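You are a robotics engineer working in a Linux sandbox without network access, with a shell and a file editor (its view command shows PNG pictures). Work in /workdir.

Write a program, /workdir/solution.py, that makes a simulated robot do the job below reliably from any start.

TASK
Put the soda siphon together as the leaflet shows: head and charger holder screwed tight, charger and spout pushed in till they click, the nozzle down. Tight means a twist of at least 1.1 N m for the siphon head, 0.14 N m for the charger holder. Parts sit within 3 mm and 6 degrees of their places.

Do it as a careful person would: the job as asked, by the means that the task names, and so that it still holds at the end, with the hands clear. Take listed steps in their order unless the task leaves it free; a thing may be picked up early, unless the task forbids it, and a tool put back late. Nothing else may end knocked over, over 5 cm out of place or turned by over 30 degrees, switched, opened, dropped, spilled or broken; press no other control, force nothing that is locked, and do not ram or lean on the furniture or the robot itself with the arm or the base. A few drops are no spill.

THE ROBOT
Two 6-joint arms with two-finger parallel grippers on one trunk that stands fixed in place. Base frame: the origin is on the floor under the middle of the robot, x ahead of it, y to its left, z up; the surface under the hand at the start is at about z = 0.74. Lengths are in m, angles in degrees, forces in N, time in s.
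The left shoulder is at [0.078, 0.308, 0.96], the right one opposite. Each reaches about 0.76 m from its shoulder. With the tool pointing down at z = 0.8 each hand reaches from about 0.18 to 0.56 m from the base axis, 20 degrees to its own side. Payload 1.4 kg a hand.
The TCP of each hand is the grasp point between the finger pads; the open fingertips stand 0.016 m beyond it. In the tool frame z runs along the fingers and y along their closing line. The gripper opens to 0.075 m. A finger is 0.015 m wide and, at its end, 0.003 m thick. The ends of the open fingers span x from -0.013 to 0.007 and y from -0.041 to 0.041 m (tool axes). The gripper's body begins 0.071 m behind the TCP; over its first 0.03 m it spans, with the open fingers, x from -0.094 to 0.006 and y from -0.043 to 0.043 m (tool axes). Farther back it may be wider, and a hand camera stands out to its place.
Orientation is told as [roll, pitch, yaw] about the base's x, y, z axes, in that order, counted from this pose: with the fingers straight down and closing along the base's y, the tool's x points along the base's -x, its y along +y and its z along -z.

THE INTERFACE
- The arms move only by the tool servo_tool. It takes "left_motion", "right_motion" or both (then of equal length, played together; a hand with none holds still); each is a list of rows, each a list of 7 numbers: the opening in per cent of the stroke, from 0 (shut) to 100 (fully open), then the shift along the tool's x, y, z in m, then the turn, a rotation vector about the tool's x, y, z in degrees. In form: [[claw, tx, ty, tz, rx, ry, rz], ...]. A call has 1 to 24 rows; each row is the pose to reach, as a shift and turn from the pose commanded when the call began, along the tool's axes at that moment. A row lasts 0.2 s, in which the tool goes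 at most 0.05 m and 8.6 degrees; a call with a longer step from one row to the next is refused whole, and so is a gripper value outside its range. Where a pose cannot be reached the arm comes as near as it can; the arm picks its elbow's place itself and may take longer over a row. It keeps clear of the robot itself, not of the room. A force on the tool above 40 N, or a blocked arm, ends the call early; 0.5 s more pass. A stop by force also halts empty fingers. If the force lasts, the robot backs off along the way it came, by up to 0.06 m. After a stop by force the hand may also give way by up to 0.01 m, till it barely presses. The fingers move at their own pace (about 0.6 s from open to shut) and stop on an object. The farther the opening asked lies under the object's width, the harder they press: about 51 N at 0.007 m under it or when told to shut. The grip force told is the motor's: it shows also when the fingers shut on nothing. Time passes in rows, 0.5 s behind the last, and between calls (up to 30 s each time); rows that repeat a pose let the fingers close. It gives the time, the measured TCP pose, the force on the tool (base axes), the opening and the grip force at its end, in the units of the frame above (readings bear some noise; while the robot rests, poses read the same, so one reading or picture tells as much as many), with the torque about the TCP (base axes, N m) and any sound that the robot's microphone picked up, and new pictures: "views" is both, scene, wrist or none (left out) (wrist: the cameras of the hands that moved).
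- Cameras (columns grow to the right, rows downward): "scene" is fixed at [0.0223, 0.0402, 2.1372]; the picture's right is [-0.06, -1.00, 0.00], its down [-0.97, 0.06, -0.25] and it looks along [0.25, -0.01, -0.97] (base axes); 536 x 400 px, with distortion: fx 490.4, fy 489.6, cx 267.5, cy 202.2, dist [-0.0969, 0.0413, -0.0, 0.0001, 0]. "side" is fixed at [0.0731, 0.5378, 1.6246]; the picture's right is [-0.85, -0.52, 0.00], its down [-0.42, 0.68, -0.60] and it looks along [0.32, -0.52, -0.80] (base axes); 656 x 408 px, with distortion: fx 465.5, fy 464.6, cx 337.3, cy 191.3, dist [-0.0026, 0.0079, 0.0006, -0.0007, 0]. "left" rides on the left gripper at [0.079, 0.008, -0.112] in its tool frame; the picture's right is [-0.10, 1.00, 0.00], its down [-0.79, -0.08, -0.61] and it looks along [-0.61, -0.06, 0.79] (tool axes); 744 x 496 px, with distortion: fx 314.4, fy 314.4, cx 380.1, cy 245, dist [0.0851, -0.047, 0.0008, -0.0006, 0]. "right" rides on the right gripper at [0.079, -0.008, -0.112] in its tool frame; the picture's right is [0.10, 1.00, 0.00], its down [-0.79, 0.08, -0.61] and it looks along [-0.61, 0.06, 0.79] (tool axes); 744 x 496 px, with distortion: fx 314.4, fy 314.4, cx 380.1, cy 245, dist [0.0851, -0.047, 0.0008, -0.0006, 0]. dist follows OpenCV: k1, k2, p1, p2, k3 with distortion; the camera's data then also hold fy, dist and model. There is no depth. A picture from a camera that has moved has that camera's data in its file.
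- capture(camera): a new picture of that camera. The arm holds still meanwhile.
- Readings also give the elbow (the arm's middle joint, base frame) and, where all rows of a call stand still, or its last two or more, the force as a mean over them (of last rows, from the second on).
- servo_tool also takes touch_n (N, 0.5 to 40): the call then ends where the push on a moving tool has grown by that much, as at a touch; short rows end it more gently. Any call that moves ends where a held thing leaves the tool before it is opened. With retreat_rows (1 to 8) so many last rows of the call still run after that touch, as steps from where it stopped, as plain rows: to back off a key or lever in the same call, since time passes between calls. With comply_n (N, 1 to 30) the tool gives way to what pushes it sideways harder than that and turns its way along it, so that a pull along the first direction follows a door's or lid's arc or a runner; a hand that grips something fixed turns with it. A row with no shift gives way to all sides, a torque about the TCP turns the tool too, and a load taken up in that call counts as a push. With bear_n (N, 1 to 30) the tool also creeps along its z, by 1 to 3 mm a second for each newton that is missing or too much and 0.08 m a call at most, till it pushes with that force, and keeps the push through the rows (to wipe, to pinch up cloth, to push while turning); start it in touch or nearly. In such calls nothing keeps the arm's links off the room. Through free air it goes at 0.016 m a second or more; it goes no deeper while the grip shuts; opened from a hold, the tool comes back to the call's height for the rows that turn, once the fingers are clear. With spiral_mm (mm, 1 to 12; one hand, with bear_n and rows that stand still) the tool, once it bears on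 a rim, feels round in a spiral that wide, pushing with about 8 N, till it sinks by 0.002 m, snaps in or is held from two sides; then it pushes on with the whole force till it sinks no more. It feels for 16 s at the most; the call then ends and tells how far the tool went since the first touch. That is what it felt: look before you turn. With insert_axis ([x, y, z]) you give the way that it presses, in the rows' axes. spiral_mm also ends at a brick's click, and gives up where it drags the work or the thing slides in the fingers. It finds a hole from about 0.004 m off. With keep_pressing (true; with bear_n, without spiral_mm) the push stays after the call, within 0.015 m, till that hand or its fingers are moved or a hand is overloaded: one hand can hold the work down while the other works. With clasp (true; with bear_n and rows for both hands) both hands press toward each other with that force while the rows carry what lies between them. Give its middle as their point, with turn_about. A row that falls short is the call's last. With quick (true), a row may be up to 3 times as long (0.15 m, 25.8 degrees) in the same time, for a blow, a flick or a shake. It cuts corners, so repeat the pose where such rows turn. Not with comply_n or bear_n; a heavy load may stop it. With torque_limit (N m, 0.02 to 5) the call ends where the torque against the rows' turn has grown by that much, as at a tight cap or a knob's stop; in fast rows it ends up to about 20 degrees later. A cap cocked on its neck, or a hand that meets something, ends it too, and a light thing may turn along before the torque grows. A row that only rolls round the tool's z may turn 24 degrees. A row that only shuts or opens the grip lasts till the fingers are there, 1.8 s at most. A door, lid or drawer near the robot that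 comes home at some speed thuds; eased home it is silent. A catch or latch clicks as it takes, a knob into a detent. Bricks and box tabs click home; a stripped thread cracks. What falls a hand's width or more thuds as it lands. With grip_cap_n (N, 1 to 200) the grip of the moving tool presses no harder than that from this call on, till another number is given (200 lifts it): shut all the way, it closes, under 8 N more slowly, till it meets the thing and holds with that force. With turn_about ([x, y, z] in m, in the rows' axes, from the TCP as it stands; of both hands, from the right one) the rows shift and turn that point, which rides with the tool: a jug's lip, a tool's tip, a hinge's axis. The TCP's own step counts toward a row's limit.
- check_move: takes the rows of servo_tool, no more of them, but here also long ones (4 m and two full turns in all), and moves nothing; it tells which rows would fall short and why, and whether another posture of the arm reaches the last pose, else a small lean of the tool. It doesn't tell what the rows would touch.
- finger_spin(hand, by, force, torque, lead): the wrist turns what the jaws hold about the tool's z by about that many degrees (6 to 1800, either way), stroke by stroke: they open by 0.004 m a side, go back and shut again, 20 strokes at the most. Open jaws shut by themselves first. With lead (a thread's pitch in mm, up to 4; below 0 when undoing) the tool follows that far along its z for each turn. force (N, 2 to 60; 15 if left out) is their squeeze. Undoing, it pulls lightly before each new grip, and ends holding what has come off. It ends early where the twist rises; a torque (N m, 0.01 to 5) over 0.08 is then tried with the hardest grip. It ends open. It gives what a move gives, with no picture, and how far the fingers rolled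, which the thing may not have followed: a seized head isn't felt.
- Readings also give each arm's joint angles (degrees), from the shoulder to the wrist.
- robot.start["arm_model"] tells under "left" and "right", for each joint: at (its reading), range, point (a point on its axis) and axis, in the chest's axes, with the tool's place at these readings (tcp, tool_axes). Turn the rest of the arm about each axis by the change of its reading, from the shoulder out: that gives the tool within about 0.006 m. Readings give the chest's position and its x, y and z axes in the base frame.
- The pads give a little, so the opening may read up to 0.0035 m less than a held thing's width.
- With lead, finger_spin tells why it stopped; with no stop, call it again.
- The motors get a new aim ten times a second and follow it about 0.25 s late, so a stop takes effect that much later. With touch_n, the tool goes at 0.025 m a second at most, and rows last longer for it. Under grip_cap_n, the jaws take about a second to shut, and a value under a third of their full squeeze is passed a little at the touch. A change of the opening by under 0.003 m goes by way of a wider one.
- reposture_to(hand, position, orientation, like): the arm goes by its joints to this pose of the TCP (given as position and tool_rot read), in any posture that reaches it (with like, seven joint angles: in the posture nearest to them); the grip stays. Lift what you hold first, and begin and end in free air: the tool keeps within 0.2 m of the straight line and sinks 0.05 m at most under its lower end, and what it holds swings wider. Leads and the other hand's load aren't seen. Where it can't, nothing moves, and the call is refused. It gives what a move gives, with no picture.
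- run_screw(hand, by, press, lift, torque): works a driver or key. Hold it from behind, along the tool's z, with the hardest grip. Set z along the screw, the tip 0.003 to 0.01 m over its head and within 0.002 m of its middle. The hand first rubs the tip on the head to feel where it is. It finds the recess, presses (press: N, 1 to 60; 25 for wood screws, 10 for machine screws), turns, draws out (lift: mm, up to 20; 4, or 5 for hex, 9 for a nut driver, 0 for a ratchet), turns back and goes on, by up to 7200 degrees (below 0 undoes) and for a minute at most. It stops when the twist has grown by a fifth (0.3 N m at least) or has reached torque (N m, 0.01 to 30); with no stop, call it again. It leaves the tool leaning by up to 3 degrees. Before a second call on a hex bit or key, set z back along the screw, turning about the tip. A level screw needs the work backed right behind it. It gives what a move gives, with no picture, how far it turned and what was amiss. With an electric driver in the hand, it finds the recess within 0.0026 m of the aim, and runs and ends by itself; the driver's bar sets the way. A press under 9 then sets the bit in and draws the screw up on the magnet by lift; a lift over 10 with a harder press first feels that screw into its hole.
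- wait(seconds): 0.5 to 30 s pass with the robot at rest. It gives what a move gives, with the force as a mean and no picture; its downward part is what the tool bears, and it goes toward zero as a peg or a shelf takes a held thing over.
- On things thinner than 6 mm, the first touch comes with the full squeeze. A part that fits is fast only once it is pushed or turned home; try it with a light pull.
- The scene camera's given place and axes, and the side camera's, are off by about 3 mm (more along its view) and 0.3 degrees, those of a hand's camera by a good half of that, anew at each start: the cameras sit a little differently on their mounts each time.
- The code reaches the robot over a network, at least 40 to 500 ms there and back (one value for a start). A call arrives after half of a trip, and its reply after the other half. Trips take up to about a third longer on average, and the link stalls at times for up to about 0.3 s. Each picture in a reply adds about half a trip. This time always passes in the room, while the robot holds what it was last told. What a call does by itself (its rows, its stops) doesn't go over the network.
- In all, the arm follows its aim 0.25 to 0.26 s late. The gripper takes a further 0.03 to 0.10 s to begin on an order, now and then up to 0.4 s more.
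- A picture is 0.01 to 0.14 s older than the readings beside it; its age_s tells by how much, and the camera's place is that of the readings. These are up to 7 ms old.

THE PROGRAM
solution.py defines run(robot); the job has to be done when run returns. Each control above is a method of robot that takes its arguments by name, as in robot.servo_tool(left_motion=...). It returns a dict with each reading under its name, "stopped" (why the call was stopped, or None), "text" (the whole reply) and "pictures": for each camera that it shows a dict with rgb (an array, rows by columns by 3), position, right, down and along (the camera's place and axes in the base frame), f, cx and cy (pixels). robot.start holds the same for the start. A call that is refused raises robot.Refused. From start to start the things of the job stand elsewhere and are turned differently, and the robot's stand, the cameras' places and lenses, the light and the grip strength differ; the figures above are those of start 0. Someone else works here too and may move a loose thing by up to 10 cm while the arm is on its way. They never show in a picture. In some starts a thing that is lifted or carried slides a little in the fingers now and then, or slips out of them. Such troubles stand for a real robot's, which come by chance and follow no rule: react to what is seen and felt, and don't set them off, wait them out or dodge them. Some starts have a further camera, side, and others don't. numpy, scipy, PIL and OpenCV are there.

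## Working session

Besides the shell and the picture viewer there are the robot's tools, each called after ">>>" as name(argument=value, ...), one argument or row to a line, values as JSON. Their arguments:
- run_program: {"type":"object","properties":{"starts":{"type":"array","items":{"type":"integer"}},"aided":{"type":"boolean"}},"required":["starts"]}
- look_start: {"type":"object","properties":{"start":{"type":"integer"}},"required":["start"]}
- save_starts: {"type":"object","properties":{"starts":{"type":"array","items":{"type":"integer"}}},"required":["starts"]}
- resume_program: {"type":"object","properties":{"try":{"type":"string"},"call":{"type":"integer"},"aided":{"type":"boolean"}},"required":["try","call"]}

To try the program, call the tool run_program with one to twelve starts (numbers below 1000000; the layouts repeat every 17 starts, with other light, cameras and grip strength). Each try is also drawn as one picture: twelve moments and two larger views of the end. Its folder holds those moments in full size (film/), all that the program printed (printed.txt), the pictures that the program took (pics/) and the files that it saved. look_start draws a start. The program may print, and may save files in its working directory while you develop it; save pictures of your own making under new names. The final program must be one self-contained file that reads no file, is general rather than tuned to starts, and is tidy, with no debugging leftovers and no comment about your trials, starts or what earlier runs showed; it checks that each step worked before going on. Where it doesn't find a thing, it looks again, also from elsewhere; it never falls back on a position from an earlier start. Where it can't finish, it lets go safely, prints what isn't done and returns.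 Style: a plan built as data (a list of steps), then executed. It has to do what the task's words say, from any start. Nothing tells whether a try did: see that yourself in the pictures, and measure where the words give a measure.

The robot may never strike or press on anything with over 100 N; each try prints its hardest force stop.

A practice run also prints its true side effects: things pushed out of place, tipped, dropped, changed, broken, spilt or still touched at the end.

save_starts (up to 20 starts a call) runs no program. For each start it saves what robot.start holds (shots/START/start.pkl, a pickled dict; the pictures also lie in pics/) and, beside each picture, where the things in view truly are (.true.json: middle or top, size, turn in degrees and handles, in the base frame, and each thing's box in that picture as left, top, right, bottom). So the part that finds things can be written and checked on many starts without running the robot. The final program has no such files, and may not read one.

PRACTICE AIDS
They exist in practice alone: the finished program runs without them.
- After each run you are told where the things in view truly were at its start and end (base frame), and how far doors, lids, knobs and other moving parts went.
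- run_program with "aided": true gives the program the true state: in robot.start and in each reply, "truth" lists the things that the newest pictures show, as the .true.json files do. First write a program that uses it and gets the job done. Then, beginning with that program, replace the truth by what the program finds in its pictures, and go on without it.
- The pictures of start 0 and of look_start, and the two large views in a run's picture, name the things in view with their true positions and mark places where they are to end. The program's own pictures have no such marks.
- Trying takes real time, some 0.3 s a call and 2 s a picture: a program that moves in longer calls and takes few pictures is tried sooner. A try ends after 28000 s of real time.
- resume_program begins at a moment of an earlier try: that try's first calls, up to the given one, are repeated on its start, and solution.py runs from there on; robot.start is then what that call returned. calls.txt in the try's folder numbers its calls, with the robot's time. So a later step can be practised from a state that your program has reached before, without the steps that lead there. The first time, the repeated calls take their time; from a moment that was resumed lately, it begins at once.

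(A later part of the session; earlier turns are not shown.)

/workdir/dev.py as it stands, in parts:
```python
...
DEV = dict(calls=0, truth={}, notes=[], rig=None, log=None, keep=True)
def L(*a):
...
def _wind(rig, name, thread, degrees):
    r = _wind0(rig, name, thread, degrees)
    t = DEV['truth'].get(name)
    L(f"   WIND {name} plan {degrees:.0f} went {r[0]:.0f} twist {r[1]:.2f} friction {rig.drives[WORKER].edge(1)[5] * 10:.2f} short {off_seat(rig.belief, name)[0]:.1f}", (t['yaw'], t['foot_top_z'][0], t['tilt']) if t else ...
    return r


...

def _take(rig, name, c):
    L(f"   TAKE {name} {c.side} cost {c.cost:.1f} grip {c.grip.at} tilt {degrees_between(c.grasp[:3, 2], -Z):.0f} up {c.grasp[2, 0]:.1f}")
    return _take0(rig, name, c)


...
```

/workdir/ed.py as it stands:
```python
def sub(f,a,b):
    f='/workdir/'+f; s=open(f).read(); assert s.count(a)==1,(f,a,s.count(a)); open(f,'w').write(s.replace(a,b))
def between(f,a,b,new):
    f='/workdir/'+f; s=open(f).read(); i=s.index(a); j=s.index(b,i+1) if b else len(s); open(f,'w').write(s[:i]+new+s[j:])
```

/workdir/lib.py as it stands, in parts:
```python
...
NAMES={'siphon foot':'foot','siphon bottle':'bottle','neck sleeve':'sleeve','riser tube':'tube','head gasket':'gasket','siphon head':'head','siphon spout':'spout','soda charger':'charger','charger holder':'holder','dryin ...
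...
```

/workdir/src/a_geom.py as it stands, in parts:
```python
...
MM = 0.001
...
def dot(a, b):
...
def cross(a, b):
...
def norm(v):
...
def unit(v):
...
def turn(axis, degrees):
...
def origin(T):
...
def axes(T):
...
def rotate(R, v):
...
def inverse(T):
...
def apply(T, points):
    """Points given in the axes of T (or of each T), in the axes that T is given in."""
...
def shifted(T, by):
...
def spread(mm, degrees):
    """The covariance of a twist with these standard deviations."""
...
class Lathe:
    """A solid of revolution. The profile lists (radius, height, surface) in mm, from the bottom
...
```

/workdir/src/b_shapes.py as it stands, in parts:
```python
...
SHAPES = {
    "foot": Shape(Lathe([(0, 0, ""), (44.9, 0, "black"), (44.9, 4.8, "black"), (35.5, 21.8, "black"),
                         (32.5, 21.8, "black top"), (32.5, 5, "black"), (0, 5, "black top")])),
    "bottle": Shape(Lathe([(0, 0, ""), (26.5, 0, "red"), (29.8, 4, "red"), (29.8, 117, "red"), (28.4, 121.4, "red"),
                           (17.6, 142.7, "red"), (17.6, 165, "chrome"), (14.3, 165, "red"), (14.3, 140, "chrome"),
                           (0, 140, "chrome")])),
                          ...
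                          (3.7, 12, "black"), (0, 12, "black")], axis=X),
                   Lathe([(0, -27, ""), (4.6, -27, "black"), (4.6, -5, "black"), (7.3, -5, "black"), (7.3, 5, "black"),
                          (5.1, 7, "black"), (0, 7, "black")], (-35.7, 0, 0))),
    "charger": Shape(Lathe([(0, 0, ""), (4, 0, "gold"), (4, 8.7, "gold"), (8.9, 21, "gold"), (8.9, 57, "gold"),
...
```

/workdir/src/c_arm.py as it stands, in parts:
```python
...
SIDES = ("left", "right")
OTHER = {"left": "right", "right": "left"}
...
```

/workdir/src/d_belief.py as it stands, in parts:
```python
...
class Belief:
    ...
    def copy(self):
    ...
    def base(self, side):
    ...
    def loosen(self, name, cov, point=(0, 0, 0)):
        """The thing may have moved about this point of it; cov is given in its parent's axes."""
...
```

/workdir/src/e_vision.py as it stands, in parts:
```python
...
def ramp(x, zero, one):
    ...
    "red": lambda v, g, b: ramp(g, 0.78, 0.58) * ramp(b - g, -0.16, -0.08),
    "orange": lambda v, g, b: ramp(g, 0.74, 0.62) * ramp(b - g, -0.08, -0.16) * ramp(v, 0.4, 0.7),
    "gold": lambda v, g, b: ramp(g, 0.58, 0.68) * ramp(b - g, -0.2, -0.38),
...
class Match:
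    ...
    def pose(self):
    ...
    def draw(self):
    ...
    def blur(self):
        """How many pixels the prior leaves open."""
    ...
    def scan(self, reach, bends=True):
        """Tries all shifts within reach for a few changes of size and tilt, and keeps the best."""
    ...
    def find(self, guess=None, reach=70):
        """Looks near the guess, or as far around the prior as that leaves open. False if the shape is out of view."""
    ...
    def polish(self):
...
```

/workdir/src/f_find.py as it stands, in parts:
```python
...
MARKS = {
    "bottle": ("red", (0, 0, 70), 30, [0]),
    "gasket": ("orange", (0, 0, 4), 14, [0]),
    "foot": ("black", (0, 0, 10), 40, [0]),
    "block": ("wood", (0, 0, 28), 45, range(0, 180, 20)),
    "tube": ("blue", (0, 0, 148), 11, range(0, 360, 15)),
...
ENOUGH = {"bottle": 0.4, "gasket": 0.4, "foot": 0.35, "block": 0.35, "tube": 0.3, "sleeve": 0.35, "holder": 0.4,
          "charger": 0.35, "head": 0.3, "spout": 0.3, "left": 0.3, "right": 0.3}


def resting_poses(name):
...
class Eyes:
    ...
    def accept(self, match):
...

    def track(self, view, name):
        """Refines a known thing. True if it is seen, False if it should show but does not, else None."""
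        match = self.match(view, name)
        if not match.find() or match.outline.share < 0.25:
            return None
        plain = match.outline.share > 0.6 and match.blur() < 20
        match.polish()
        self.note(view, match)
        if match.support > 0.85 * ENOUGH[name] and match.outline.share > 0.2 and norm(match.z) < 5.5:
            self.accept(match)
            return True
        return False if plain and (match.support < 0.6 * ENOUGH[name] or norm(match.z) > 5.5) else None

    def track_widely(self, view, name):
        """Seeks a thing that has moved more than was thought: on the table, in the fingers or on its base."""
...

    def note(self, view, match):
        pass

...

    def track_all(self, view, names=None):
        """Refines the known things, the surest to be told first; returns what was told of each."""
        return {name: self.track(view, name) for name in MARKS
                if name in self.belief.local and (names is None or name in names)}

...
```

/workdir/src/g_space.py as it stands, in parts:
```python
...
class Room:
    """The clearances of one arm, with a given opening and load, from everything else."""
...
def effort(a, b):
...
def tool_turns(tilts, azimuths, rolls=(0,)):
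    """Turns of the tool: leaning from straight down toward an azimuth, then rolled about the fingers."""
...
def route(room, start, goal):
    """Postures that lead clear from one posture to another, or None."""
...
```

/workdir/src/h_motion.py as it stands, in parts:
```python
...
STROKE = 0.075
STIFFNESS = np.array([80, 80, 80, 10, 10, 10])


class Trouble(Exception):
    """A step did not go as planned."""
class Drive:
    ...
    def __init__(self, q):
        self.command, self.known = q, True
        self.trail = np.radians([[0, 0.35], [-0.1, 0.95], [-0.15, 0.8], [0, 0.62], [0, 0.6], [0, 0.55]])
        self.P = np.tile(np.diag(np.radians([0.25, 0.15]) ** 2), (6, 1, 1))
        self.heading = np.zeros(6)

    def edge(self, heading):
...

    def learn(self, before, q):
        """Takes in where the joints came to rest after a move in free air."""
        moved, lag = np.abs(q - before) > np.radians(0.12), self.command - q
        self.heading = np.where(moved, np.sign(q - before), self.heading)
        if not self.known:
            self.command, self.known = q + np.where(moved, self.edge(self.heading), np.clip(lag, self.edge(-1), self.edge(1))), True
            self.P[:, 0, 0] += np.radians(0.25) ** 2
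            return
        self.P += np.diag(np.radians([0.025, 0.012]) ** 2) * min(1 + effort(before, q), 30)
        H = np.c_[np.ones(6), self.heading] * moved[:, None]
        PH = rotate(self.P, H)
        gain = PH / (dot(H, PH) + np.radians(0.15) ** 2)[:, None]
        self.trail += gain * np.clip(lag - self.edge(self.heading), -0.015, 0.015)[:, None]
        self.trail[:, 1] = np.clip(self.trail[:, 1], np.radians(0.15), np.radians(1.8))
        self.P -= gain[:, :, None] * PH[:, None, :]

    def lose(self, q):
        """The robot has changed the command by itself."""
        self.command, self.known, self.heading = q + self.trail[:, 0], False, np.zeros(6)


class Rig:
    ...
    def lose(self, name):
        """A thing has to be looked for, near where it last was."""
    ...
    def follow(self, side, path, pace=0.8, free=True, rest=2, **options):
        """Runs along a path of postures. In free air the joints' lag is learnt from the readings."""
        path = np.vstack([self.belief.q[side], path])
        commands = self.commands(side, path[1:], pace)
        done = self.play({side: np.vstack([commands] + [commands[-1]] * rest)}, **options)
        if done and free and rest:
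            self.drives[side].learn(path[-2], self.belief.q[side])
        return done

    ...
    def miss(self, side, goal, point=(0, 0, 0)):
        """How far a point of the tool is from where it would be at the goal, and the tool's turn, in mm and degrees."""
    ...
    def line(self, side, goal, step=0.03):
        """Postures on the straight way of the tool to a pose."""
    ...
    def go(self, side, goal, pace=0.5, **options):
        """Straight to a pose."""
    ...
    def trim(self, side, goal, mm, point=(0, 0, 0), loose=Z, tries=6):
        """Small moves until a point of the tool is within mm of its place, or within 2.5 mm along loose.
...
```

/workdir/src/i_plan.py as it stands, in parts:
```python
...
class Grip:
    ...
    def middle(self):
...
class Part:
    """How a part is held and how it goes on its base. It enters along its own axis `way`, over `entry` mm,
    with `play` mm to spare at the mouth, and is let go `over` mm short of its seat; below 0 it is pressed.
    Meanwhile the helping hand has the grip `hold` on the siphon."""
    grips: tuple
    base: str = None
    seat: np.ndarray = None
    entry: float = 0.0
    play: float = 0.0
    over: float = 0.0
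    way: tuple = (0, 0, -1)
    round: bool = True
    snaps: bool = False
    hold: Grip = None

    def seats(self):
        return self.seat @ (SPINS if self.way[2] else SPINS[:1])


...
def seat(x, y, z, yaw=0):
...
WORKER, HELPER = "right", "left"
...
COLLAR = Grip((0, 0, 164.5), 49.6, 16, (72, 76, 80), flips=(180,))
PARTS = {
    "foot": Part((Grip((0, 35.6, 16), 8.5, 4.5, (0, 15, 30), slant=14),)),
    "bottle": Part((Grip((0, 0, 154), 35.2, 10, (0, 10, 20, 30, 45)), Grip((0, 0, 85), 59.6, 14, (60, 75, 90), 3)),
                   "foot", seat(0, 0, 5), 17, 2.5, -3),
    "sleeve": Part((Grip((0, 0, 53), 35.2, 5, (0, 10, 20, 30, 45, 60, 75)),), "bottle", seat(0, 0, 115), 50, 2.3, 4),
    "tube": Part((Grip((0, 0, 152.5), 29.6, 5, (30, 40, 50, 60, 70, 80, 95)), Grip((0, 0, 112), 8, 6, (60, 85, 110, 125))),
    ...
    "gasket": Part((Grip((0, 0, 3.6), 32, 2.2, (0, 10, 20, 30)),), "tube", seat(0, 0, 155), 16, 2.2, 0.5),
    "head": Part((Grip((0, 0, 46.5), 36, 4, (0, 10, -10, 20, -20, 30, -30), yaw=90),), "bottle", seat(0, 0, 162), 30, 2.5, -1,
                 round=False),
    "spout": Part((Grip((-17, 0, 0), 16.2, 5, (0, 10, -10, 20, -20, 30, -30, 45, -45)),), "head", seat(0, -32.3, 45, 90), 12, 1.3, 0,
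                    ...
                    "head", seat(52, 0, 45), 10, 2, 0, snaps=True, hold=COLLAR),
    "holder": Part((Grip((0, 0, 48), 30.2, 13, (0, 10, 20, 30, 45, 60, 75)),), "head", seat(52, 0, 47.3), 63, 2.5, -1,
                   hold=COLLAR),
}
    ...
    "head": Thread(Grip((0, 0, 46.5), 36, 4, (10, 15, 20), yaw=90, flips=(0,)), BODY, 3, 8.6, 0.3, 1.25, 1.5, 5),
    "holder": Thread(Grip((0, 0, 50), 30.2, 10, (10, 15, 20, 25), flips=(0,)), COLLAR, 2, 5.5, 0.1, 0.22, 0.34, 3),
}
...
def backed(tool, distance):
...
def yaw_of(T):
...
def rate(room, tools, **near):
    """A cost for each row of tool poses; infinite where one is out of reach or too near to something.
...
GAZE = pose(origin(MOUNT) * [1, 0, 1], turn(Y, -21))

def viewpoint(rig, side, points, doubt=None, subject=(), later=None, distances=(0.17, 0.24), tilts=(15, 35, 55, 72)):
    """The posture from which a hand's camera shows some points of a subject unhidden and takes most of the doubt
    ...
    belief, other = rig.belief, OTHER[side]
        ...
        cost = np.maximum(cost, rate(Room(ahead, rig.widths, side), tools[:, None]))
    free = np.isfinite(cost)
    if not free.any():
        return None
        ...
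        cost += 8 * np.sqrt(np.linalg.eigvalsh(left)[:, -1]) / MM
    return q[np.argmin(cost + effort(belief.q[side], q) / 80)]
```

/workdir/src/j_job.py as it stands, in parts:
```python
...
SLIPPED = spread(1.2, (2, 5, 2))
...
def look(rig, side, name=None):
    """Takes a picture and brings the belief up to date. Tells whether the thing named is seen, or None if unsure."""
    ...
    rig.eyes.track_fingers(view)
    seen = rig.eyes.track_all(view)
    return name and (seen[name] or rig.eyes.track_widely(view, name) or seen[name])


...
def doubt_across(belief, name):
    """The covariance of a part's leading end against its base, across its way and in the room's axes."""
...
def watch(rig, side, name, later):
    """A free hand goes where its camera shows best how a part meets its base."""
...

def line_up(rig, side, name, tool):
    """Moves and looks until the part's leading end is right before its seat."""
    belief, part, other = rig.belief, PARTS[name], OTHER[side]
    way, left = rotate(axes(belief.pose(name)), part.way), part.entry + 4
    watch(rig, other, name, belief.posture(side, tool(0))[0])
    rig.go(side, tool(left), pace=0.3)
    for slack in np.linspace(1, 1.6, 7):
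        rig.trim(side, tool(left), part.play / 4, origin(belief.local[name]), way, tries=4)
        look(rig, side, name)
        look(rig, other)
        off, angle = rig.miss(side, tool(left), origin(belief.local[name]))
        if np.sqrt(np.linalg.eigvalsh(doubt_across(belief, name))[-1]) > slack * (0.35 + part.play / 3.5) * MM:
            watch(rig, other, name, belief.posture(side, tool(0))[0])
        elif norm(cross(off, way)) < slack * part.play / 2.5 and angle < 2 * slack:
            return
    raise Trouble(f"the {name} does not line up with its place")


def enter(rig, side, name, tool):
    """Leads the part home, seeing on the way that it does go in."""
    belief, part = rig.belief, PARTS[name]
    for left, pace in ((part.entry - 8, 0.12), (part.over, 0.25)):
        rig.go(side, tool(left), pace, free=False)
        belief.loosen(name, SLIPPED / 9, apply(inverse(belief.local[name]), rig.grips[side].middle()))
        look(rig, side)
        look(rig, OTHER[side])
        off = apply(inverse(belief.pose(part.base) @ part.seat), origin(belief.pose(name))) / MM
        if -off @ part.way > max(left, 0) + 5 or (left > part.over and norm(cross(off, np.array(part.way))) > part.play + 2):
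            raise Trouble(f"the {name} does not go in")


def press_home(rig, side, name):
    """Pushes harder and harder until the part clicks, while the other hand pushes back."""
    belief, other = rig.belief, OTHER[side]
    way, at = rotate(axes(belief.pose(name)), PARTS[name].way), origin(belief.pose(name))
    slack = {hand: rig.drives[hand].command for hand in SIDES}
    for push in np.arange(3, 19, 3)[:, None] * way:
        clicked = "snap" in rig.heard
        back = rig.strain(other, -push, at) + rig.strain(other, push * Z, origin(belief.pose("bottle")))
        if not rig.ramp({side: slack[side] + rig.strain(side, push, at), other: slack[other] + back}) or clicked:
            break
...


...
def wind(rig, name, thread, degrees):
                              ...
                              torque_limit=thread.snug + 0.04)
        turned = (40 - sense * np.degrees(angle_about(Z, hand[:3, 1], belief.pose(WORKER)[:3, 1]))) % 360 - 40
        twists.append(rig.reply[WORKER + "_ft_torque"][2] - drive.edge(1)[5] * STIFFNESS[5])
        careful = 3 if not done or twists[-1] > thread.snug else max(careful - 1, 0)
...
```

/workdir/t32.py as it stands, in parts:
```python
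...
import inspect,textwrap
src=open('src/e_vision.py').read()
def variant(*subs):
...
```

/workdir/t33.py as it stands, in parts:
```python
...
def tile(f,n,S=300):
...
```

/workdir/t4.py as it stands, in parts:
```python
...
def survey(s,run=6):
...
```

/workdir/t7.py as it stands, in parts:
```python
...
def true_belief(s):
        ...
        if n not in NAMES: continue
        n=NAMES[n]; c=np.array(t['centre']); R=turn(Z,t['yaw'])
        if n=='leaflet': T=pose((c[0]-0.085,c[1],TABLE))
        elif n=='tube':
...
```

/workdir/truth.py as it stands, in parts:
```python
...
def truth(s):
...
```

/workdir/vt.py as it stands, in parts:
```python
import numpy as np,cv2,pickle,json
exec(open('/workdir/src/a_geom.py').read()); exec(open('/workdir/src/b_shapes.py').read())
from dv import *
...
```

View /workdir/v/a.png

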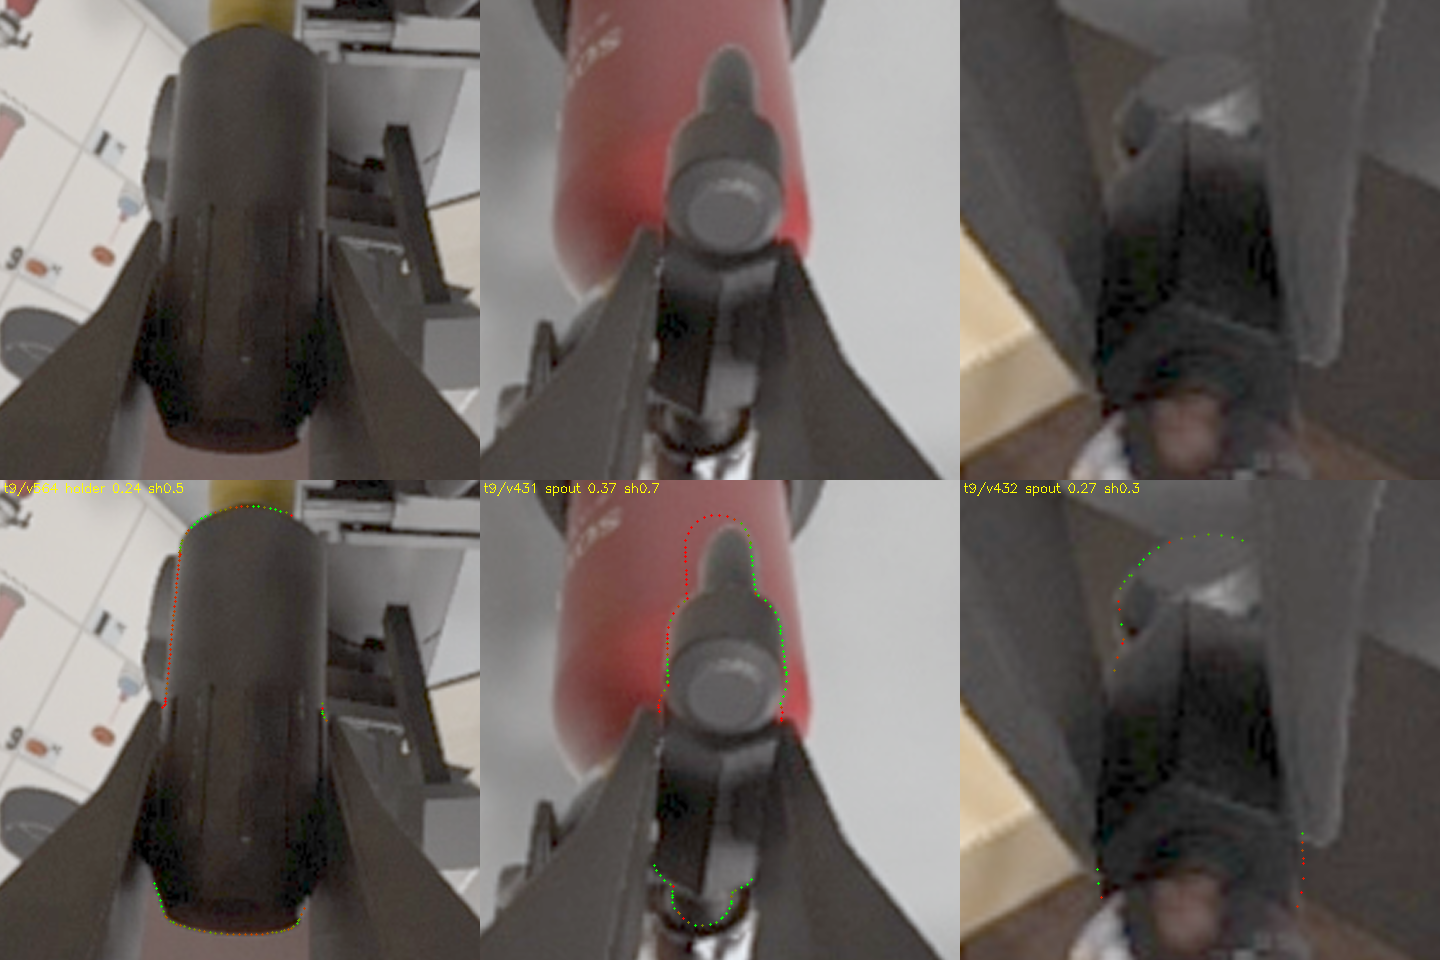

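View /workdir/v/b.png

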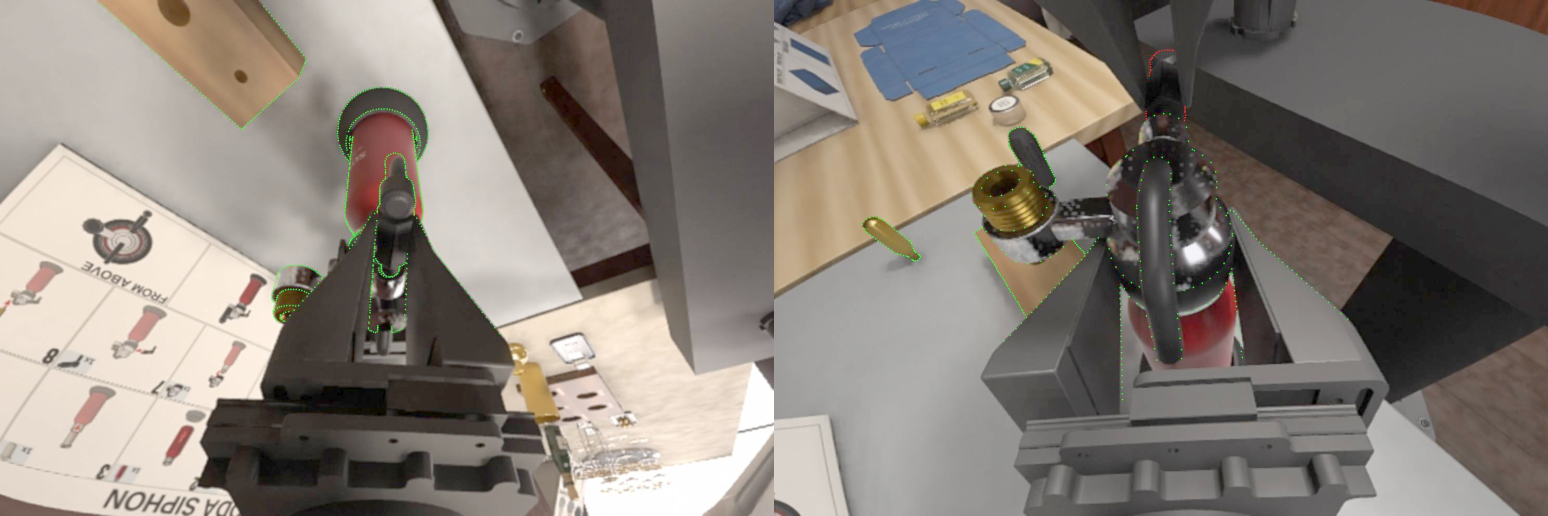

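```bash
cd /workdir && cat > /tmp/e2.py <<'E'
from ed import *
# shapes, colours
sub('src/b_shapes.py','''Lathe([(0, -27, ""), (4.6, -27, "black"), (4.6, -5, "black"), (7.3, -5, "black"), (7.3, 5, "black"),
                          (5.1, 7, "black"), (0, 7, "black")]''','''Lathe([(0, -26.5, ""), (2.7, -25.5, "black"), (4, -5, "black"), (7.3, -5, "black"), (7.3, 5, "black"),
                          (5.1, 7, "black"), (0, 7, "black")]''')
sub('src/e_vision.py','ramp(b - g, -0.08, -0.16) * ramp(v, 0.4, 0.7)','ramp(b - g, -0.06, -0.13) * ramp(v, 0.22, 0.42)')
between('src/f_find.py','    def track(self, view, name):','    def note(','''    def track(self, view, name, widely=False):
        """Refines a known thing. True if it is seen, False if it should show but does not, else None.
        It may also be sought widely, in case it has moved on the table, in the fingers or on its base."""
        belief, parent = self.belief, self.belief.parent[name]
        match, enough = self.match(view, name), ENOUGH[name] * (0.85 if parent is None else 0.6)
        if not match.find() or match.outline.share < 0.25:
            return None
        plain = match.outline.share > 0.6 and match.blur() < 20
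        match.polish()
        support = match.support * (norm(match.z) < 5.5 and match.outline.share > 0.2)
        if widely and support < 0.6:
            trial = belief.copy()
            trial.loosen(name, MOVED[bool(parent) + (parent in SIDES)], SHAPES[name].centre)
            wide = self.match(view, name, trial)
            if wide.find() and wide.draw():
                wide.scan(6)
                wide.polish()
            if wide.support > max(enough + 0.08, support + 0.1) and wide.outline.share > 0.3 and norm(wide.z) < 4.5:
                belief.P, match, support = trial.P, wide, wide.support
        self.note(view, match)
        if support > enough:
            self.accept(match)
            return True
        return False if plain and support < 0.75 * enough else None

''')
sub('src/f_find.py','''    def track_all(self, view, names=None):
        """Refines the known things, the surest to be told first; returns what was told of each."""
        return {name: self.track(view, name) for name in MARKS
                if name in self.belief.local and (names is None or name in names)}''','''    def track_all(self, view, sought=None):
        """Refines the known things, the surest to be told first; returns what was told of each."""
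        return {name: self.track(view, name, name == sought) for name in MARKS if name in self.belief.local}''')
sub('src/f_find.py','''"left": 0.3, "right": 0.3}
''','''"left": 0.3, "right": 0.3}
MOVED = (spread((12, 12, 0.1), (0.1, 0.1, 12)), spread((2, 2, 5), (5, 5, 15)), spread((5, 1, 5), (4, 10, 4)))
''')
sub('src/j_job.py','''    seen = rig.eyes.track_all(view)
    return name and (seen[name] or rig.eyes.track_widely(view, name) or seen[name])
''','''    return rig.eyes.track_all(view, name).get(name)
''')
# drive
sub('src/h_motion.py','STIFFNESS = np.array([80, 80, 80, 10, 10, 10])\n','STIFFNESS = np.array([80, 80, 80, 10, 10, 10])\nFRICTION = np.radians([0.32, 1.1, 0.66, 0.76, 0.58, 0.6])\n')
sub('src/h_motion.py','''        self.trail = np.radians([[0, 0.35], [-0.1, 0.95], [-0.15, 0.8], [0, 0.62], [0, 0.6], [0, 0.55]])
        self.P = np.tile(np.diag(np.radians([0.25, 0.15]) ** 2), (6, 1, 1))''','''        self.trail = np.c_[np.zeros(6), FRICTION]
        self.P = np.tile(np.diag(np.radians([0.25, 0.1]) ** 2), (6, 1, 1))''')
between('src/h_motion.py','    def learn(self','    def lose(','''    def learn(self, before, goal, q):
        """Takes in where the joints came to rest after a move in free air."""
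        moved, lag = np.minimum((q - before) * np.sign(goal - before), np.abs(goal - before)) > np.radians(0.15), self.command - q
        self.heading = np.where(moved, np.sign(q - before), self.heading)
        if not self.known:
            self.command, self.known = q + np.where(moved, self.edge(self.heading), np.clip(lag, self.edge(-1), self.edge(1))), True
            self.P[:, 0, 0] += np.radians(0.25) ** 2
            return
        self.P += np.diag(np.radians([0.045, 0.008]) ** 2) * min(1 + effort(before, q), 30)
        H = np.c_[np.ones(6), self.heading] * moved[:, None]
        PH = rotate(self.P, H)
        gain = PH / (dot(H, PH) + np.radians(0.17) ** 2)[:, None]
        self.trail += gain * np.clip(lag - self.edge(self.heading), -0.025, 0.025)[:, None]
        self.trail[:, 1] = np.clip(self.trail[:, 1], 0.65 * FRICTION, 1.35 * FRICTION)
        self.P -= gain[:, :, None] * PH[:, None, :]

''')
sub('src/h_motion.py','learn(path[-2], self.belief.q[side])','learn(*path[-2:], self.belief.q[side])')
# parts
sub('src/i_plan.py','''    with `play` mm to spare at the mouth, and is let go `over` mm short of its seat; below 0 it is pressed.
    Meanwhile the helping hand has the grip `hold` on the siphon."""''','''    with `play` mm to spare at the mouth, and is let go `over` mm short of its seat; below 0 it is pressed.
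    It passes further `rims` so many mm short of its seat. The helping hand has the grip `hold` on the siphon."""''')
sub('src/i_plan.py','''    way: tuple = (0, 0, -1)
''','''    way: tuple = (0, 0, -1)
    rims: tuple = ()
''')
sub('src/i_plan.py','''seat(0, 0, 162), 30, 2.5, -1,
                 round=False),''','''seat(0, 0, 162), 22, 1.8, -1,
                 rims=(9,), round=False),''')
sub('src/i_plan.py','''63, 2.5, -1,
                   hold=COLLAR),''','''63, 2.5, -1,
                   rims=(7,), hold=COLLAR),''')
sub('src/i_plan.py','2, 5.5, 0.1, 0.22, 0.34, 3)','2, 5.5, 0.1, 0.25, 0.38, 3)')
# viewpoints
between('src/i_plan.py','def viewpoint(','    free = np.isfinite(cost)','''def viewpoint(rig, side, points, doubt=None, subject=(), later=(), distances=(0.2, 0.26, 0.32), tilts=(15, 35, 55, 72)):
    """The posture from which a hand's camera shows some points of a subject unhidden and takes most of the doubt
    away, or None. It stays well clear of the other arm, also in the postures that this will take later."""
    belief, other = rig.belief, OTHER[side]
    turns = tool_turns(tilts, np.arange(0, 360, 20), (0, 60, -60, 120, -120))
    gazes = np.concatenate([backed(pose(points.mean(0), turns), distance) for distance in distances])
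    tools, room, cost = gazes @ inverse(GAZE), Room(belief, rig.widths, side), np.zeros(len(gazes))
    for posture in (belief.q[other], *later):
        ahead, free = belief.copy(), np.isfinite(cost)
        ahead.moved(other, posture)
        cost[free] = np.maximum(cost[free], rate(Room(ahead, rig.widths, side), tools[free, None], arm=38))
''')
sub('src/i_plan.py','''    return q[np.argmin(cost + effort(belief.q[side], q) / 80)]
''','''    best = q[np.argsort(cost + effort(belief.q[side], q) / 80)[:9:3]]
    return next((goal for goal in best if route(room, belief.q[side], goal) is not None), None)
''')
between('src/j_job.py','def line_up(','def press_home(','''def line_up(rig, side, name, tool):
    """Moves and looks until it is sure where the part's leading end is before its seat."""
    belief, part, other = rig.belief, PARTS[name], OTHER[side]
    later = belief.posture(side, np.array([tool(part.entry), tool(part.entry / 2), tool(0)]))[0]
    sure = (0.35 + part.play / 3.5) * MM
    watch(rig, other, name, later)
    for slack in (1, 1.3, 1.7, 2.5, 3):
        rig.go(side, tool(part.entry + 5), pace=0.2)
        look(rig, side, name)
        look(rig, other)
        if np.linalg.eigvalsh(doubt_across(belief, name))[-1] > (slack * sure) ** 2:
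            watch(rig, other, name, later)
        elif norm(rig.miss(side, tool(part.entry + 5), origin(belief.local[name]))[0]) < 4 * slack:
            return
    raise Trouble(f"the {name} does not line up with its place")


def push(rig, side, name, goal):
    """Leads a held part along its way to a goal. Where it meets a rim, it feels round for the way in."""
    belief = rig.belief
    way, share = rotate(axes(belief.pose(name)), PARTS[name].way), np.r_[1:25, 0] / 24
    spiral = rotate(turn(way, 1080 * share), unit(cross(way, X - Y + Z))) * share[:, None]
    for path in [rig.line(side, goal, 0.004)] + [belief.posture(side, shifted(goal, spiral * mm * MM))[0] for mm in (4, 7)]:
        rig.follow(side, path, free=False)
        if rig.miss(side, goal, origin(belief.local[name]))[0] @ way > -3.8 or "snap" in rig.heard:
            return
    raise Trouble(f"the {name} does not go in")


def enter(rig, side, name, tool):
    """Leads the part home past its rims, seeing on the way that it does go in."""
    belief, part = rig.belief, PARTS[name]
    way = rotate(axes(belief.pose(name)), part.way)
    for rim in (part.entry, *part.rims):
        left = max(rim - 9, part.over)
        rig.trim(side, tool(rim + 4), max(part.play / 4, 0.55), origin(belief.local[name]), way)
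        push(rig, side, name, tool(left))
        if "snap" not in rig.heard and rim == part.entry:
            belief.loosen(name, SLIPPED / 9, apply(inverse(belief.local[name]), rig.grips[side].middle()))
            look(rig, side, name)
            look(rig, OTHER[side])
            off = apply(inverse(belief.pose(part.base) @ part.seat), origin(belief.pose(name))) / MM
            if -off @ part.way > left + 6 or norm(cross(off, np.array(part.way))) > part.play + 2.5:
                raise Trouble(f"the {name} misses its place")
    if not part.snaps and left > part.over:
        push(rig, side, name, tool(part.over))


''')
sub('src/j_job.py','''        turned = (40''','''        if "out of reach" in rig.reply["text"]:
            degrees = 0
        turned = (40''')
sub('src/j_job.py','drive.edge(1)[5] * STIFFNESS[5]','drive.trail[5, 1] * STIFFNESS[5]')
sub('dev.py',"rig.drives[WORKER].edge(1)[5]","rig.drives[WORKER].trail[5, 1]")
sub('dev.py','''def _take(rig''','''def _push(rig, side, name, goal):
    c = DEV['calls']
    try: return _push0(rig, side, name, goal)
    finally:
        b = rig.belief; T = inverse(b.pose(PARTS[name].base) @ PARTS[name].seat) @ b.pose(name)
        L(f"   PUSH {name} calls {DEV['calls'] - c} miss {rig.miss(side, goal, origin(b.local[name]))[0]} to seat {origin(T) * 1000}")


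_push0, push = push, _push


def _take(rig''')
E
PYTHONPATH=. python3 /tmp/e2.py; grep -n "track_all\|track_widely" src/*.py; (python3 t31.py > o1.txt 2>&1 & python3 t4.py 1 2 3 4 5 6 7 8 9 10 11 12 > o2.txt 2>&1; wait); cat o1.txt; cut -c1-220 o2.txt
```

```text
src/f_find.py:152:    def track_all(self, view, sought=None):
src/f_find.py:224:        eyes.track_all(view)
src/f_find.py:239:        eyes.track_all(view)
src/j_job.py:41:    return rig.eyes.track_all(view, name).get(name)
src/j_job.py:61:            rig.eyes.track_all(shots[-1].recall(rig.eyes))
bottle   | t 43 45 50 n4   F  5  8 10 | h 38 43 47 n13  F  9 23 34 | o 28 42 52 n69  F  4  4  4
gasket   | t 61 68 76 n22  F  1  2  2 | h 29 30 46 n8   F  5 31 34 | o 31 34 39 n4   F  5  5  5
foot     | t 64 71 76 n70  F  2  8 29 | h 67 67 68 n2   F 35 38 38 | o                         
tube     | t 45 61 69 n22  F  2 23 31 | h 30 35 51 n16  F 16 47 56 | o 64 64 64 n1             
sleeve   | t 58 61 71 n15  F  2  6  6 | h 38 46 57 n10  F  8 16 38 | o 15 24 44 n25  F 12 13 14
holder   | t 52 58 74 n39  F  2 10 27 | h 23 24 25 n13  F 12 21 30 | o               F 13 16 17
charger  | t 33 54 67 n43  F  1  4  8 | h 30 30 32 n3   F  6  8  9 | o 36 38 51 n30  F  5  5  9
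head     | t 43 46 51 n40  F  5  9 12 | h 42 43 44 n9   F  9 14 20 | o 37 41 44 n51  F  9 13 15
spout    | t 35 38 45 n39  F  2  6 10 | h 10 16 35 n12  F 12 17 20 | o 37 48 52 n22  F 15 17 18
142 49.31088066101074
1 9s shift [-10.1   10.57] 1.1 foot 0.2 bott 1.1 slee 0.9 tube 0.5 gask 1.1 head 1.0 spou 0.8 char 0.4 hold 1.0 bloc 0.5 leaf 5.1
2 11s shift [9.87 3.98] 0.2 foot 1.4 bott 0.3 slee 1.2 tube 1.1 gask 1.7 head 1.6 spou 1.3 char 0.5 hold 1.1 bloc 0.2 leaf 5.4
3 8s shift [4.04 1.81] -0.0 foot 0.5 bott 0.6 slee 0.9 tube 0.5 gask 1.2 head 0.6 char 1.6 hold 0.1 bloc 0.6 leaf 5.2 MISSING spout
4 8s shift [-18.67   4.42] -0.2 foot 0.4 bott 1.5 slee 0.7 tube 2.9 gask 1.4 head 0.4 spou 6.4 char 0.4 hold 1.3 bloc 1.0 leaf 7.1
5 8s shift [10.34 -2.69] -0.5 foot 0.4 bott 1.5 slee 0.4 tube 0.5 gask 1.7 head 1.0 spou 0.9 char 0.5 hold 0.8 bloc 0.5 leaf 1.3
6 9s shift [-5.06 -0.28] -0.1 foot 0.7 bott 1.7 slee 2.1 tube 0.9 gask 2.6 head 2.5 spou 1.9 char 3.4 hold 1.1 bloc 0.7 leaf 4.2
7 8s shift [-0.55 -5.15] -0.6 foot 2.0 bott 1.5 slee 1.4 tube 1.0 gask 1.1 head 1.2 spou 2.9 char 1.7 hold 1.6 bloc 1.0 leaf 1.8
8 8s shift [-3.81 -3.46] -0.5 foot 0.7 bott 2.1 slee 1.2 tube 0.2 gask 1.3 head 1.3 spou 0.8 char 1.1 hold 1.1 bloc 1.4 leaf 5.7
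9 9s shift [-11.64 -14.53] -1.2 foot 0.4 bott 1.3 slee 0.8 tube 1.4 gask 0.2 head 1.2 spou 1.1 char 1.4 hold 1.5 bloc 0.7
10 8s shift [ 2.55 -7.27] -0.7 foot 0.2 bott 1.4 slee 1.3 tube 0.5 gask 1.7 head 1.3 spou 0.5 char 1.8 hold 1.3 bloc 0.5 leaf 3.5
11 7s shift [-5.48 -0.69] -0.5 foot 0.8 bott 1.5 slee 1.1 tube 0.5 gask 1.0 head 1.1 char 1.2 hold 1.1 bloc 0.4 leaf 9.0 MISSING spout
12 8s shift [ 2.07 -1.83] -0.2 foot 0.3 bott 1.8 slee 1.0 tube 1.4 gask 1.2 head 2.0 spou 1.0 char 0.2 hold 1.2 bloc 0.7 leaf 5.7
```

```bash
cd /workdir && cat t4.py && python3 - <<'E'
from t7 import *
for s in range(17):
    t=truth(s); b=true_belief(s).belief; T=inverse(b.pose('block'))@b.pose('spout'); U=inverse(b.pose('block'))@b.pose('tube')
    print(s,(origin(T)*1000).round(),round(float(yaw_of(T))),'| tube',t['riser tube']['tilt'],(origin(U)*1000).round(),U[:3,2].round(2) if t['riser tube']['tilt']<50 else '', {NAMES[k]:v['tilt'] for k,v in t.items() if k in NAMES and v['tilt']>2 and NAMES[k] not in('tube','spout','leaflet')})
E
```

```text
from t3 import *
def centre(b,n):
    T=b.pose(n); c={'head':(19.5e-3,12.8e-3,.034),'spout':(-.0155,0,-.0095),'leaflet':(.085,0,.13)}.get(n,SHAPES[n].centre); return apply(T,np.array(c))
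def report(b,T):
    ns=[n for n in b.things() if n in T]; A=np.array([centre(b,n)[:2] for n in ns]); B=np.array([T[n]['centre'][:2] for n in ns]); w=np.array([n not in('leaflet','tube','spout') for n in ns])
    for _ in range(3):
        a,bb=A[w]-A[w].mean(0),B[w]-B[w].mean(0); th=np.arctan2((a[:,0]*bb[:,1]-a[:,1]*bb[:,0]).sum(),(a*bb).sum()); R=np.array([[np.cos(th),-np.sin(th)],[np.sin(th),np.cos(th)]])
        E=norm((A-A[w].mean(0))@R.T+B[w].mean(0)-B)*1000; w=w&(E<max(5,2*np.median(E[w])))
    return f"shift {(B[w].mean(0)-A[w].mean(0))*1000} {np.degrees(th):.1f} "+' '.join(f'{n[:4]} {e:.1f}' for n,e in zip(ns,E))+' MISSING '*(len(b.things())<11)+' '.join(n for n in SHAPES if n not in b.local)
def survey(s,run=6):
    st,ch,S,T=shots(s,run); b=Belief(ch); W={h:0.075 for h in SIDES}; e=Eyes(b,W,{}); sh=[]
    for h,p,q,o in S:
        for g in SIDES: b.moved(g,q[g])
        sh.append(Shot(e,h,p))
    read_survey(e,sh); return e,sh,T
if __name__=='__main__':
  for s in map(int,sys.argv[1:]):
    t0=time.time(); e,sh,T=survey(s); print(s,f'{time.time()-t0:.0f}s',report(e.belief,T))
0 [65.  2. 47.] 0 | tube 86 [-272.  175.    4.]  {}
1 [65.  2. 47.] 0 | tube 21 [-35. -17.   7.] [0.16 0.32 0.93] {}
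2 [65.  2. 47.] 0 | tube 86 [-91. -92.   4.]  {}
3 [65.  2. 47.] 0 | tube 86 [-234.   81.    4.]  {}
4 [66.  2. 47.] 0 | tube 86 [311. 169.   4.]  {}
5 [66.  2. 47.] 0 | tube 86 [  5. -38.   4.]  {}
6 [65.  2. 47.] 0 | tube 86 [-194. -155.    4.]  {}
7 [66.  2. 47.] 0 | tube 86 [-89.  -6.   4.]  {}
8 [66.  2. 47.] 0 | tube 86 [-272.   34.    4.]  {}
9 [66.  2. 47.] 0 | tube 86 [-335.   -5.    4.]  {}
10 [66.  2. 47.] 0 | tube 86 [-122.  308.    4.]  {}
11 [66.  1. 47.] 0 | tube 86 [-303.  143.    4.]  {}
12 [65.  3. 47.] 0 | tube 86 [-46. -83.   4.]  {}
13 [66.  2. 47.] 0 | tube 86 [-233.  241.    4.]  {}
14 [66.  3. 47.] 0 | tube 86 [-316.  150.    4.]  {}
15 [65.  2. 47.] 0 | tube 86 [-156.  -17.    4.]  {}
16 [66.  2. 47.] 0 | tube 86 [-396.  132.    4.]  {}
```

```bash
cd /workdir && python3 - <<'E'
from t4 import *
for s in (1,2,5,8,9,10,12):
    e,sh,T=survey(s); b=e.belief; U=inverse(b.pose('block'))@b.pose('spout'); print(s,(origin(U)*1000).round(1),round(float(yaw_of(U))),U[:3,2].round(2),'yaws',round(float(yaw_of(b.pose('spout')))),T['spout']['yaw'],round(float(yaw_of(b.pose('block')))),T['block']['yaw'],T['spout']['tilt'])
E
```

```text
1 [-50.4 -17.7  46.8] -90 [-0.  0.  1.] yaws -4 -92.0 87 -92.0 90
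2 [-50.8 -18.   46.5] -90 [ 0.01 -0.    1.  ] yaws 30 -60.0 120 -60.0 90
5 [-50.  -18.1  46.7] -90 [ 0.01 -0.    1.  ] yaws 0 -90.0 91 -90.0 90
8 [-49.8 -17.7  47.3] -90 [-0.    0.01  1.  ] yaws 25 -65.0 115 -65.0 90
9 [-50.2 -18.3  46.7] -90 [-0. -0.  1.] yaws 1 -90.0 91 -90.0 90
10 [-50.3 -17.7  47.1] -90 [-0.  0.  1.] yaws 28 -63.0 118 -63.0 90
12 [-50.2 -17.8  47. ] -90 [0. 0. 1.] yaws -1 -92.0 89 -92.0 90
```

```bash
cd /workdir && python3 - <<'E'
from ed import *
sub('t7.py',"R=turn(Z,t['yaw'])\n","R=turn(Z,t['yaw']+90*(n=='spout'))\n")
E
(python3 t17.py 0 1 2 3 4 5 6 7 8 > o1.txt 2>&1 & python3 t17.py 9 10 11 12 13 14 15 16 > o2.txt 2>&1; wait); cat o1.txt o2.txt | sed 's/spot.*yaw//'; python3 - <<'E'
from t7 import *
print([truth(s)['drying block']['yaw'] for s in range(17)])
for n in NAMES: 
    c=np.array([truth(s)[n]['centre'] for s in range(17) if n in truth(s)]); print(n,c.min(0)[:2],c.max(0)[:2])
E
```

```text
 0  -36 H0.5@-126/72 spou r10:1 char r10:1 hold r20:2 S[230]  3s
 1  -27 H0.5@-117/72 spou r10:1 char r20:1 hold r30:2 S[155]  3s
 2  -27 H0.5@-117/72 spou r10:1 char r20:1 hold r30:2 S[155]  3s
 3  -33 H0.5@-123/72 spou r-0:3 char r20:1 hold r-45:3 S[200]  6s
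 4  -26 H0.5@-116/72 spou r10:1 char r45:7 hold r30:3 S[145]  3s
 5  -30 H0.5@-120/72 spou r10:1 char r-20:2 hold r30:2 S[190]  7s
 6  -27 H0.5@-117/72 spou r10:1 char r20:1 hold r30:2 S[155]  3s
 7  -36 H0.5@-126/72 spou r10:1 char r10:1 hold r30:3 S[225]  5s
 8  -27 H0.5@-117/72 spou r10:1 char r20:1 hold r30:2 S[160]  3s
 9  -31 H0.5@-121/72 spou r10:1 char r20:1 hold r30:2 S[180]  2s
10  -30 H0.5@-120/72 spou r10:1 char r20:1 hold r30:2 S[165]  3s
11  -27 H0.5@-117/72 (inf) NOPLACE spou r-0:inf char r20:1 hold r30:2 S[160]  6s
12  -24 H0.5@-114/72 spou r10:1 char r30:15 hold r30:2 S[145]  3s
13  -37 H0.5@-127/72 spou r10:1 char r-20:3 hold r-30:9 S[225]  3s
14  -30 H0.5@-120/72 spou r10:1 char r20:1 hold r30:2 S[170]  4s
15  -27 H0.5@-117/72 spou r10:1 char r20:1 hold r30:5 S[160]  4s
16  -30 H0.5@-120/72 spou r10:1 char r20:1 hold r30:2 S[175]  3s
[-104.0, -92.0, -60.0, -83.0, -90.0, -90.0, -80.0, -90.0, -65.0, -90.0, -63.0, -110.0, -92.0, -63.0, -100.0, -90.0, -90.0]
siphon foot [ 0.22 -0.15] [0.49 0.24]
siphon bottle [ 0.21 -0.17] [0.53 0.28]
neck sleeve [ 0.2  -0.15] [0.49 0.19]
riser tube [ 0.22 -0.47] [0.55 0.07]
head gasket [ 0.21 -0.11] [0.54 0.33]
siphon head [ 0.28 -0.43] [ 0.58 -0.01]
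siphon spout [ 0.22 -0.38] [ 0.45 -0.18]
soda charger [ 0.2  -0.41] [0.49 0.01]
charger holder [ 0.18 -0.46] [ 0.56 -0.01]
drying block [ 0.23 -0.34] [ 0.42 -0.13]
leaflet [ 0.58 -0.12] [0.69 0.1 ]
```

```bash
cd /workdir && python3 t30.py 11 spout | grep -v "^l"; python3 t30.py 12 charger | head -1
```

```text
{'foot': [22.0, -10.0, 108], 'bottle': [21.0, 13.0, 163], 'sleeve': [32.0, -7.0, 138], 'tube': [48.0, -3.0, -120], 'gasket': [34.0, 18.0, -55], 'head': [41.0, -36.0, 25], 'spout': [24.0, -32.0, -20], 'charger': [33.0, -37.0, 6], 'holder': [26.0, -46.0, -57], 'block': [24.0, -26.0, -110], 'leaflet': [51.0, -12.0, 0]}
r 0 0 free [27. 34. 32.] q [ -8.   5. 148.  28.  90.  12.] {'block': 2, 'shoulder': -14}
r 0 180 free [-40. -40. -40.] q [   2.  -17.  166.   32.   90. -158.] 
r 10 0 free [19. 25. 25.] q [ -5.  -6. 156.  20.  93.  14.] {'block': 1, 'shoulder': -36}
r 10 180 free [-34. -31. -34.] q [   9.  -28.  174.   26.   95. -152.] 
r -10 0 free [36. 36. 39.] q [ -9.  15. 139.  37.  88.  11.] {'block': 1, 'shoulder': 8}
r -10 180 free [-45. -46. -45.] q [  -3.   -6.  157.   40.   87. -163.] 
r 20 0 free [10. 16. 17.] q [ -2. -16. 165.  13.  96.  17.] {'block': 1, 'plate': 2, 'shoulder': -34}
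r 20 180 free [-24. -13. -25.] q [  19.  -38.  181.   21.  102. -142.] 
r -20 0 free [42. 29. 32.] q [-10.  25. 130.  46.  87.   9.] {'charger': 16, 'block': 1, 'shoulder': 20}
r -20 180 free [-48. -50. -48.] q [  -6.    4.  148.   48.   85. -166.] 
r 30 0 free [ 2.  8. 10.] q [  2. -28. 173.   7. 101.  20.] {'block': 1, 'plate': -21, 'shoulder': -34}
r 30 180 free [-13.  -1. -10.] q [  36.  -38.  188.   13.  114. -128.] 
r -30 0 free [34. 21. 24.] q [-11.  35. 121.  54.  86.   8.] {'charger': -2, 'block': 1}
r -30 180 free [-51. -52. -51.] q [  -8.   14.  139.   57.   84. -169.] 
r 45 0 free [-10.   1.   0.] q [ 14. -51. 185.   7. 113.  26.] {'block': 0, 'plate': -45, 'shoulder': -45}
r 45 180 free [-14.  -1.  -9.] q [ 69.  46. 189. -56. 134. -91.] 
r -45 0 free [20.  8. 13.] q [-12.  49. 109.  68.  84.   6.] {'head': -1, 'charger': -16, 'block': 0}
r -45 180 free [-55. -56. -55.] q [ -10.   29.  126.   70.   83. -173.] 
[[-148.  173.]
 [ -88.  118.]
 [   2.  175.]
 [ -88.   88.]
 [   2.  178.]
 [-118.  118.]]
{'foot': [37.0, 6.0, 56], 'bottle': [32.0, 28.0, 61], 'sleeve': [42.0, 17.0, 78], 'tube': [20.0, -8.0, -78], 'gasket': [21.0, 27.0, 169], 'head': [41.0, -16.0, 59], 'spout': [30.0, -18.0, -2], 'charger': [25.0, 1.0, -38], 'holder': [30.0, -31.0, 121], 'block': [28.0, -13.0, -92], 'leaflet': [51.0, 3.0, 0]}
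```

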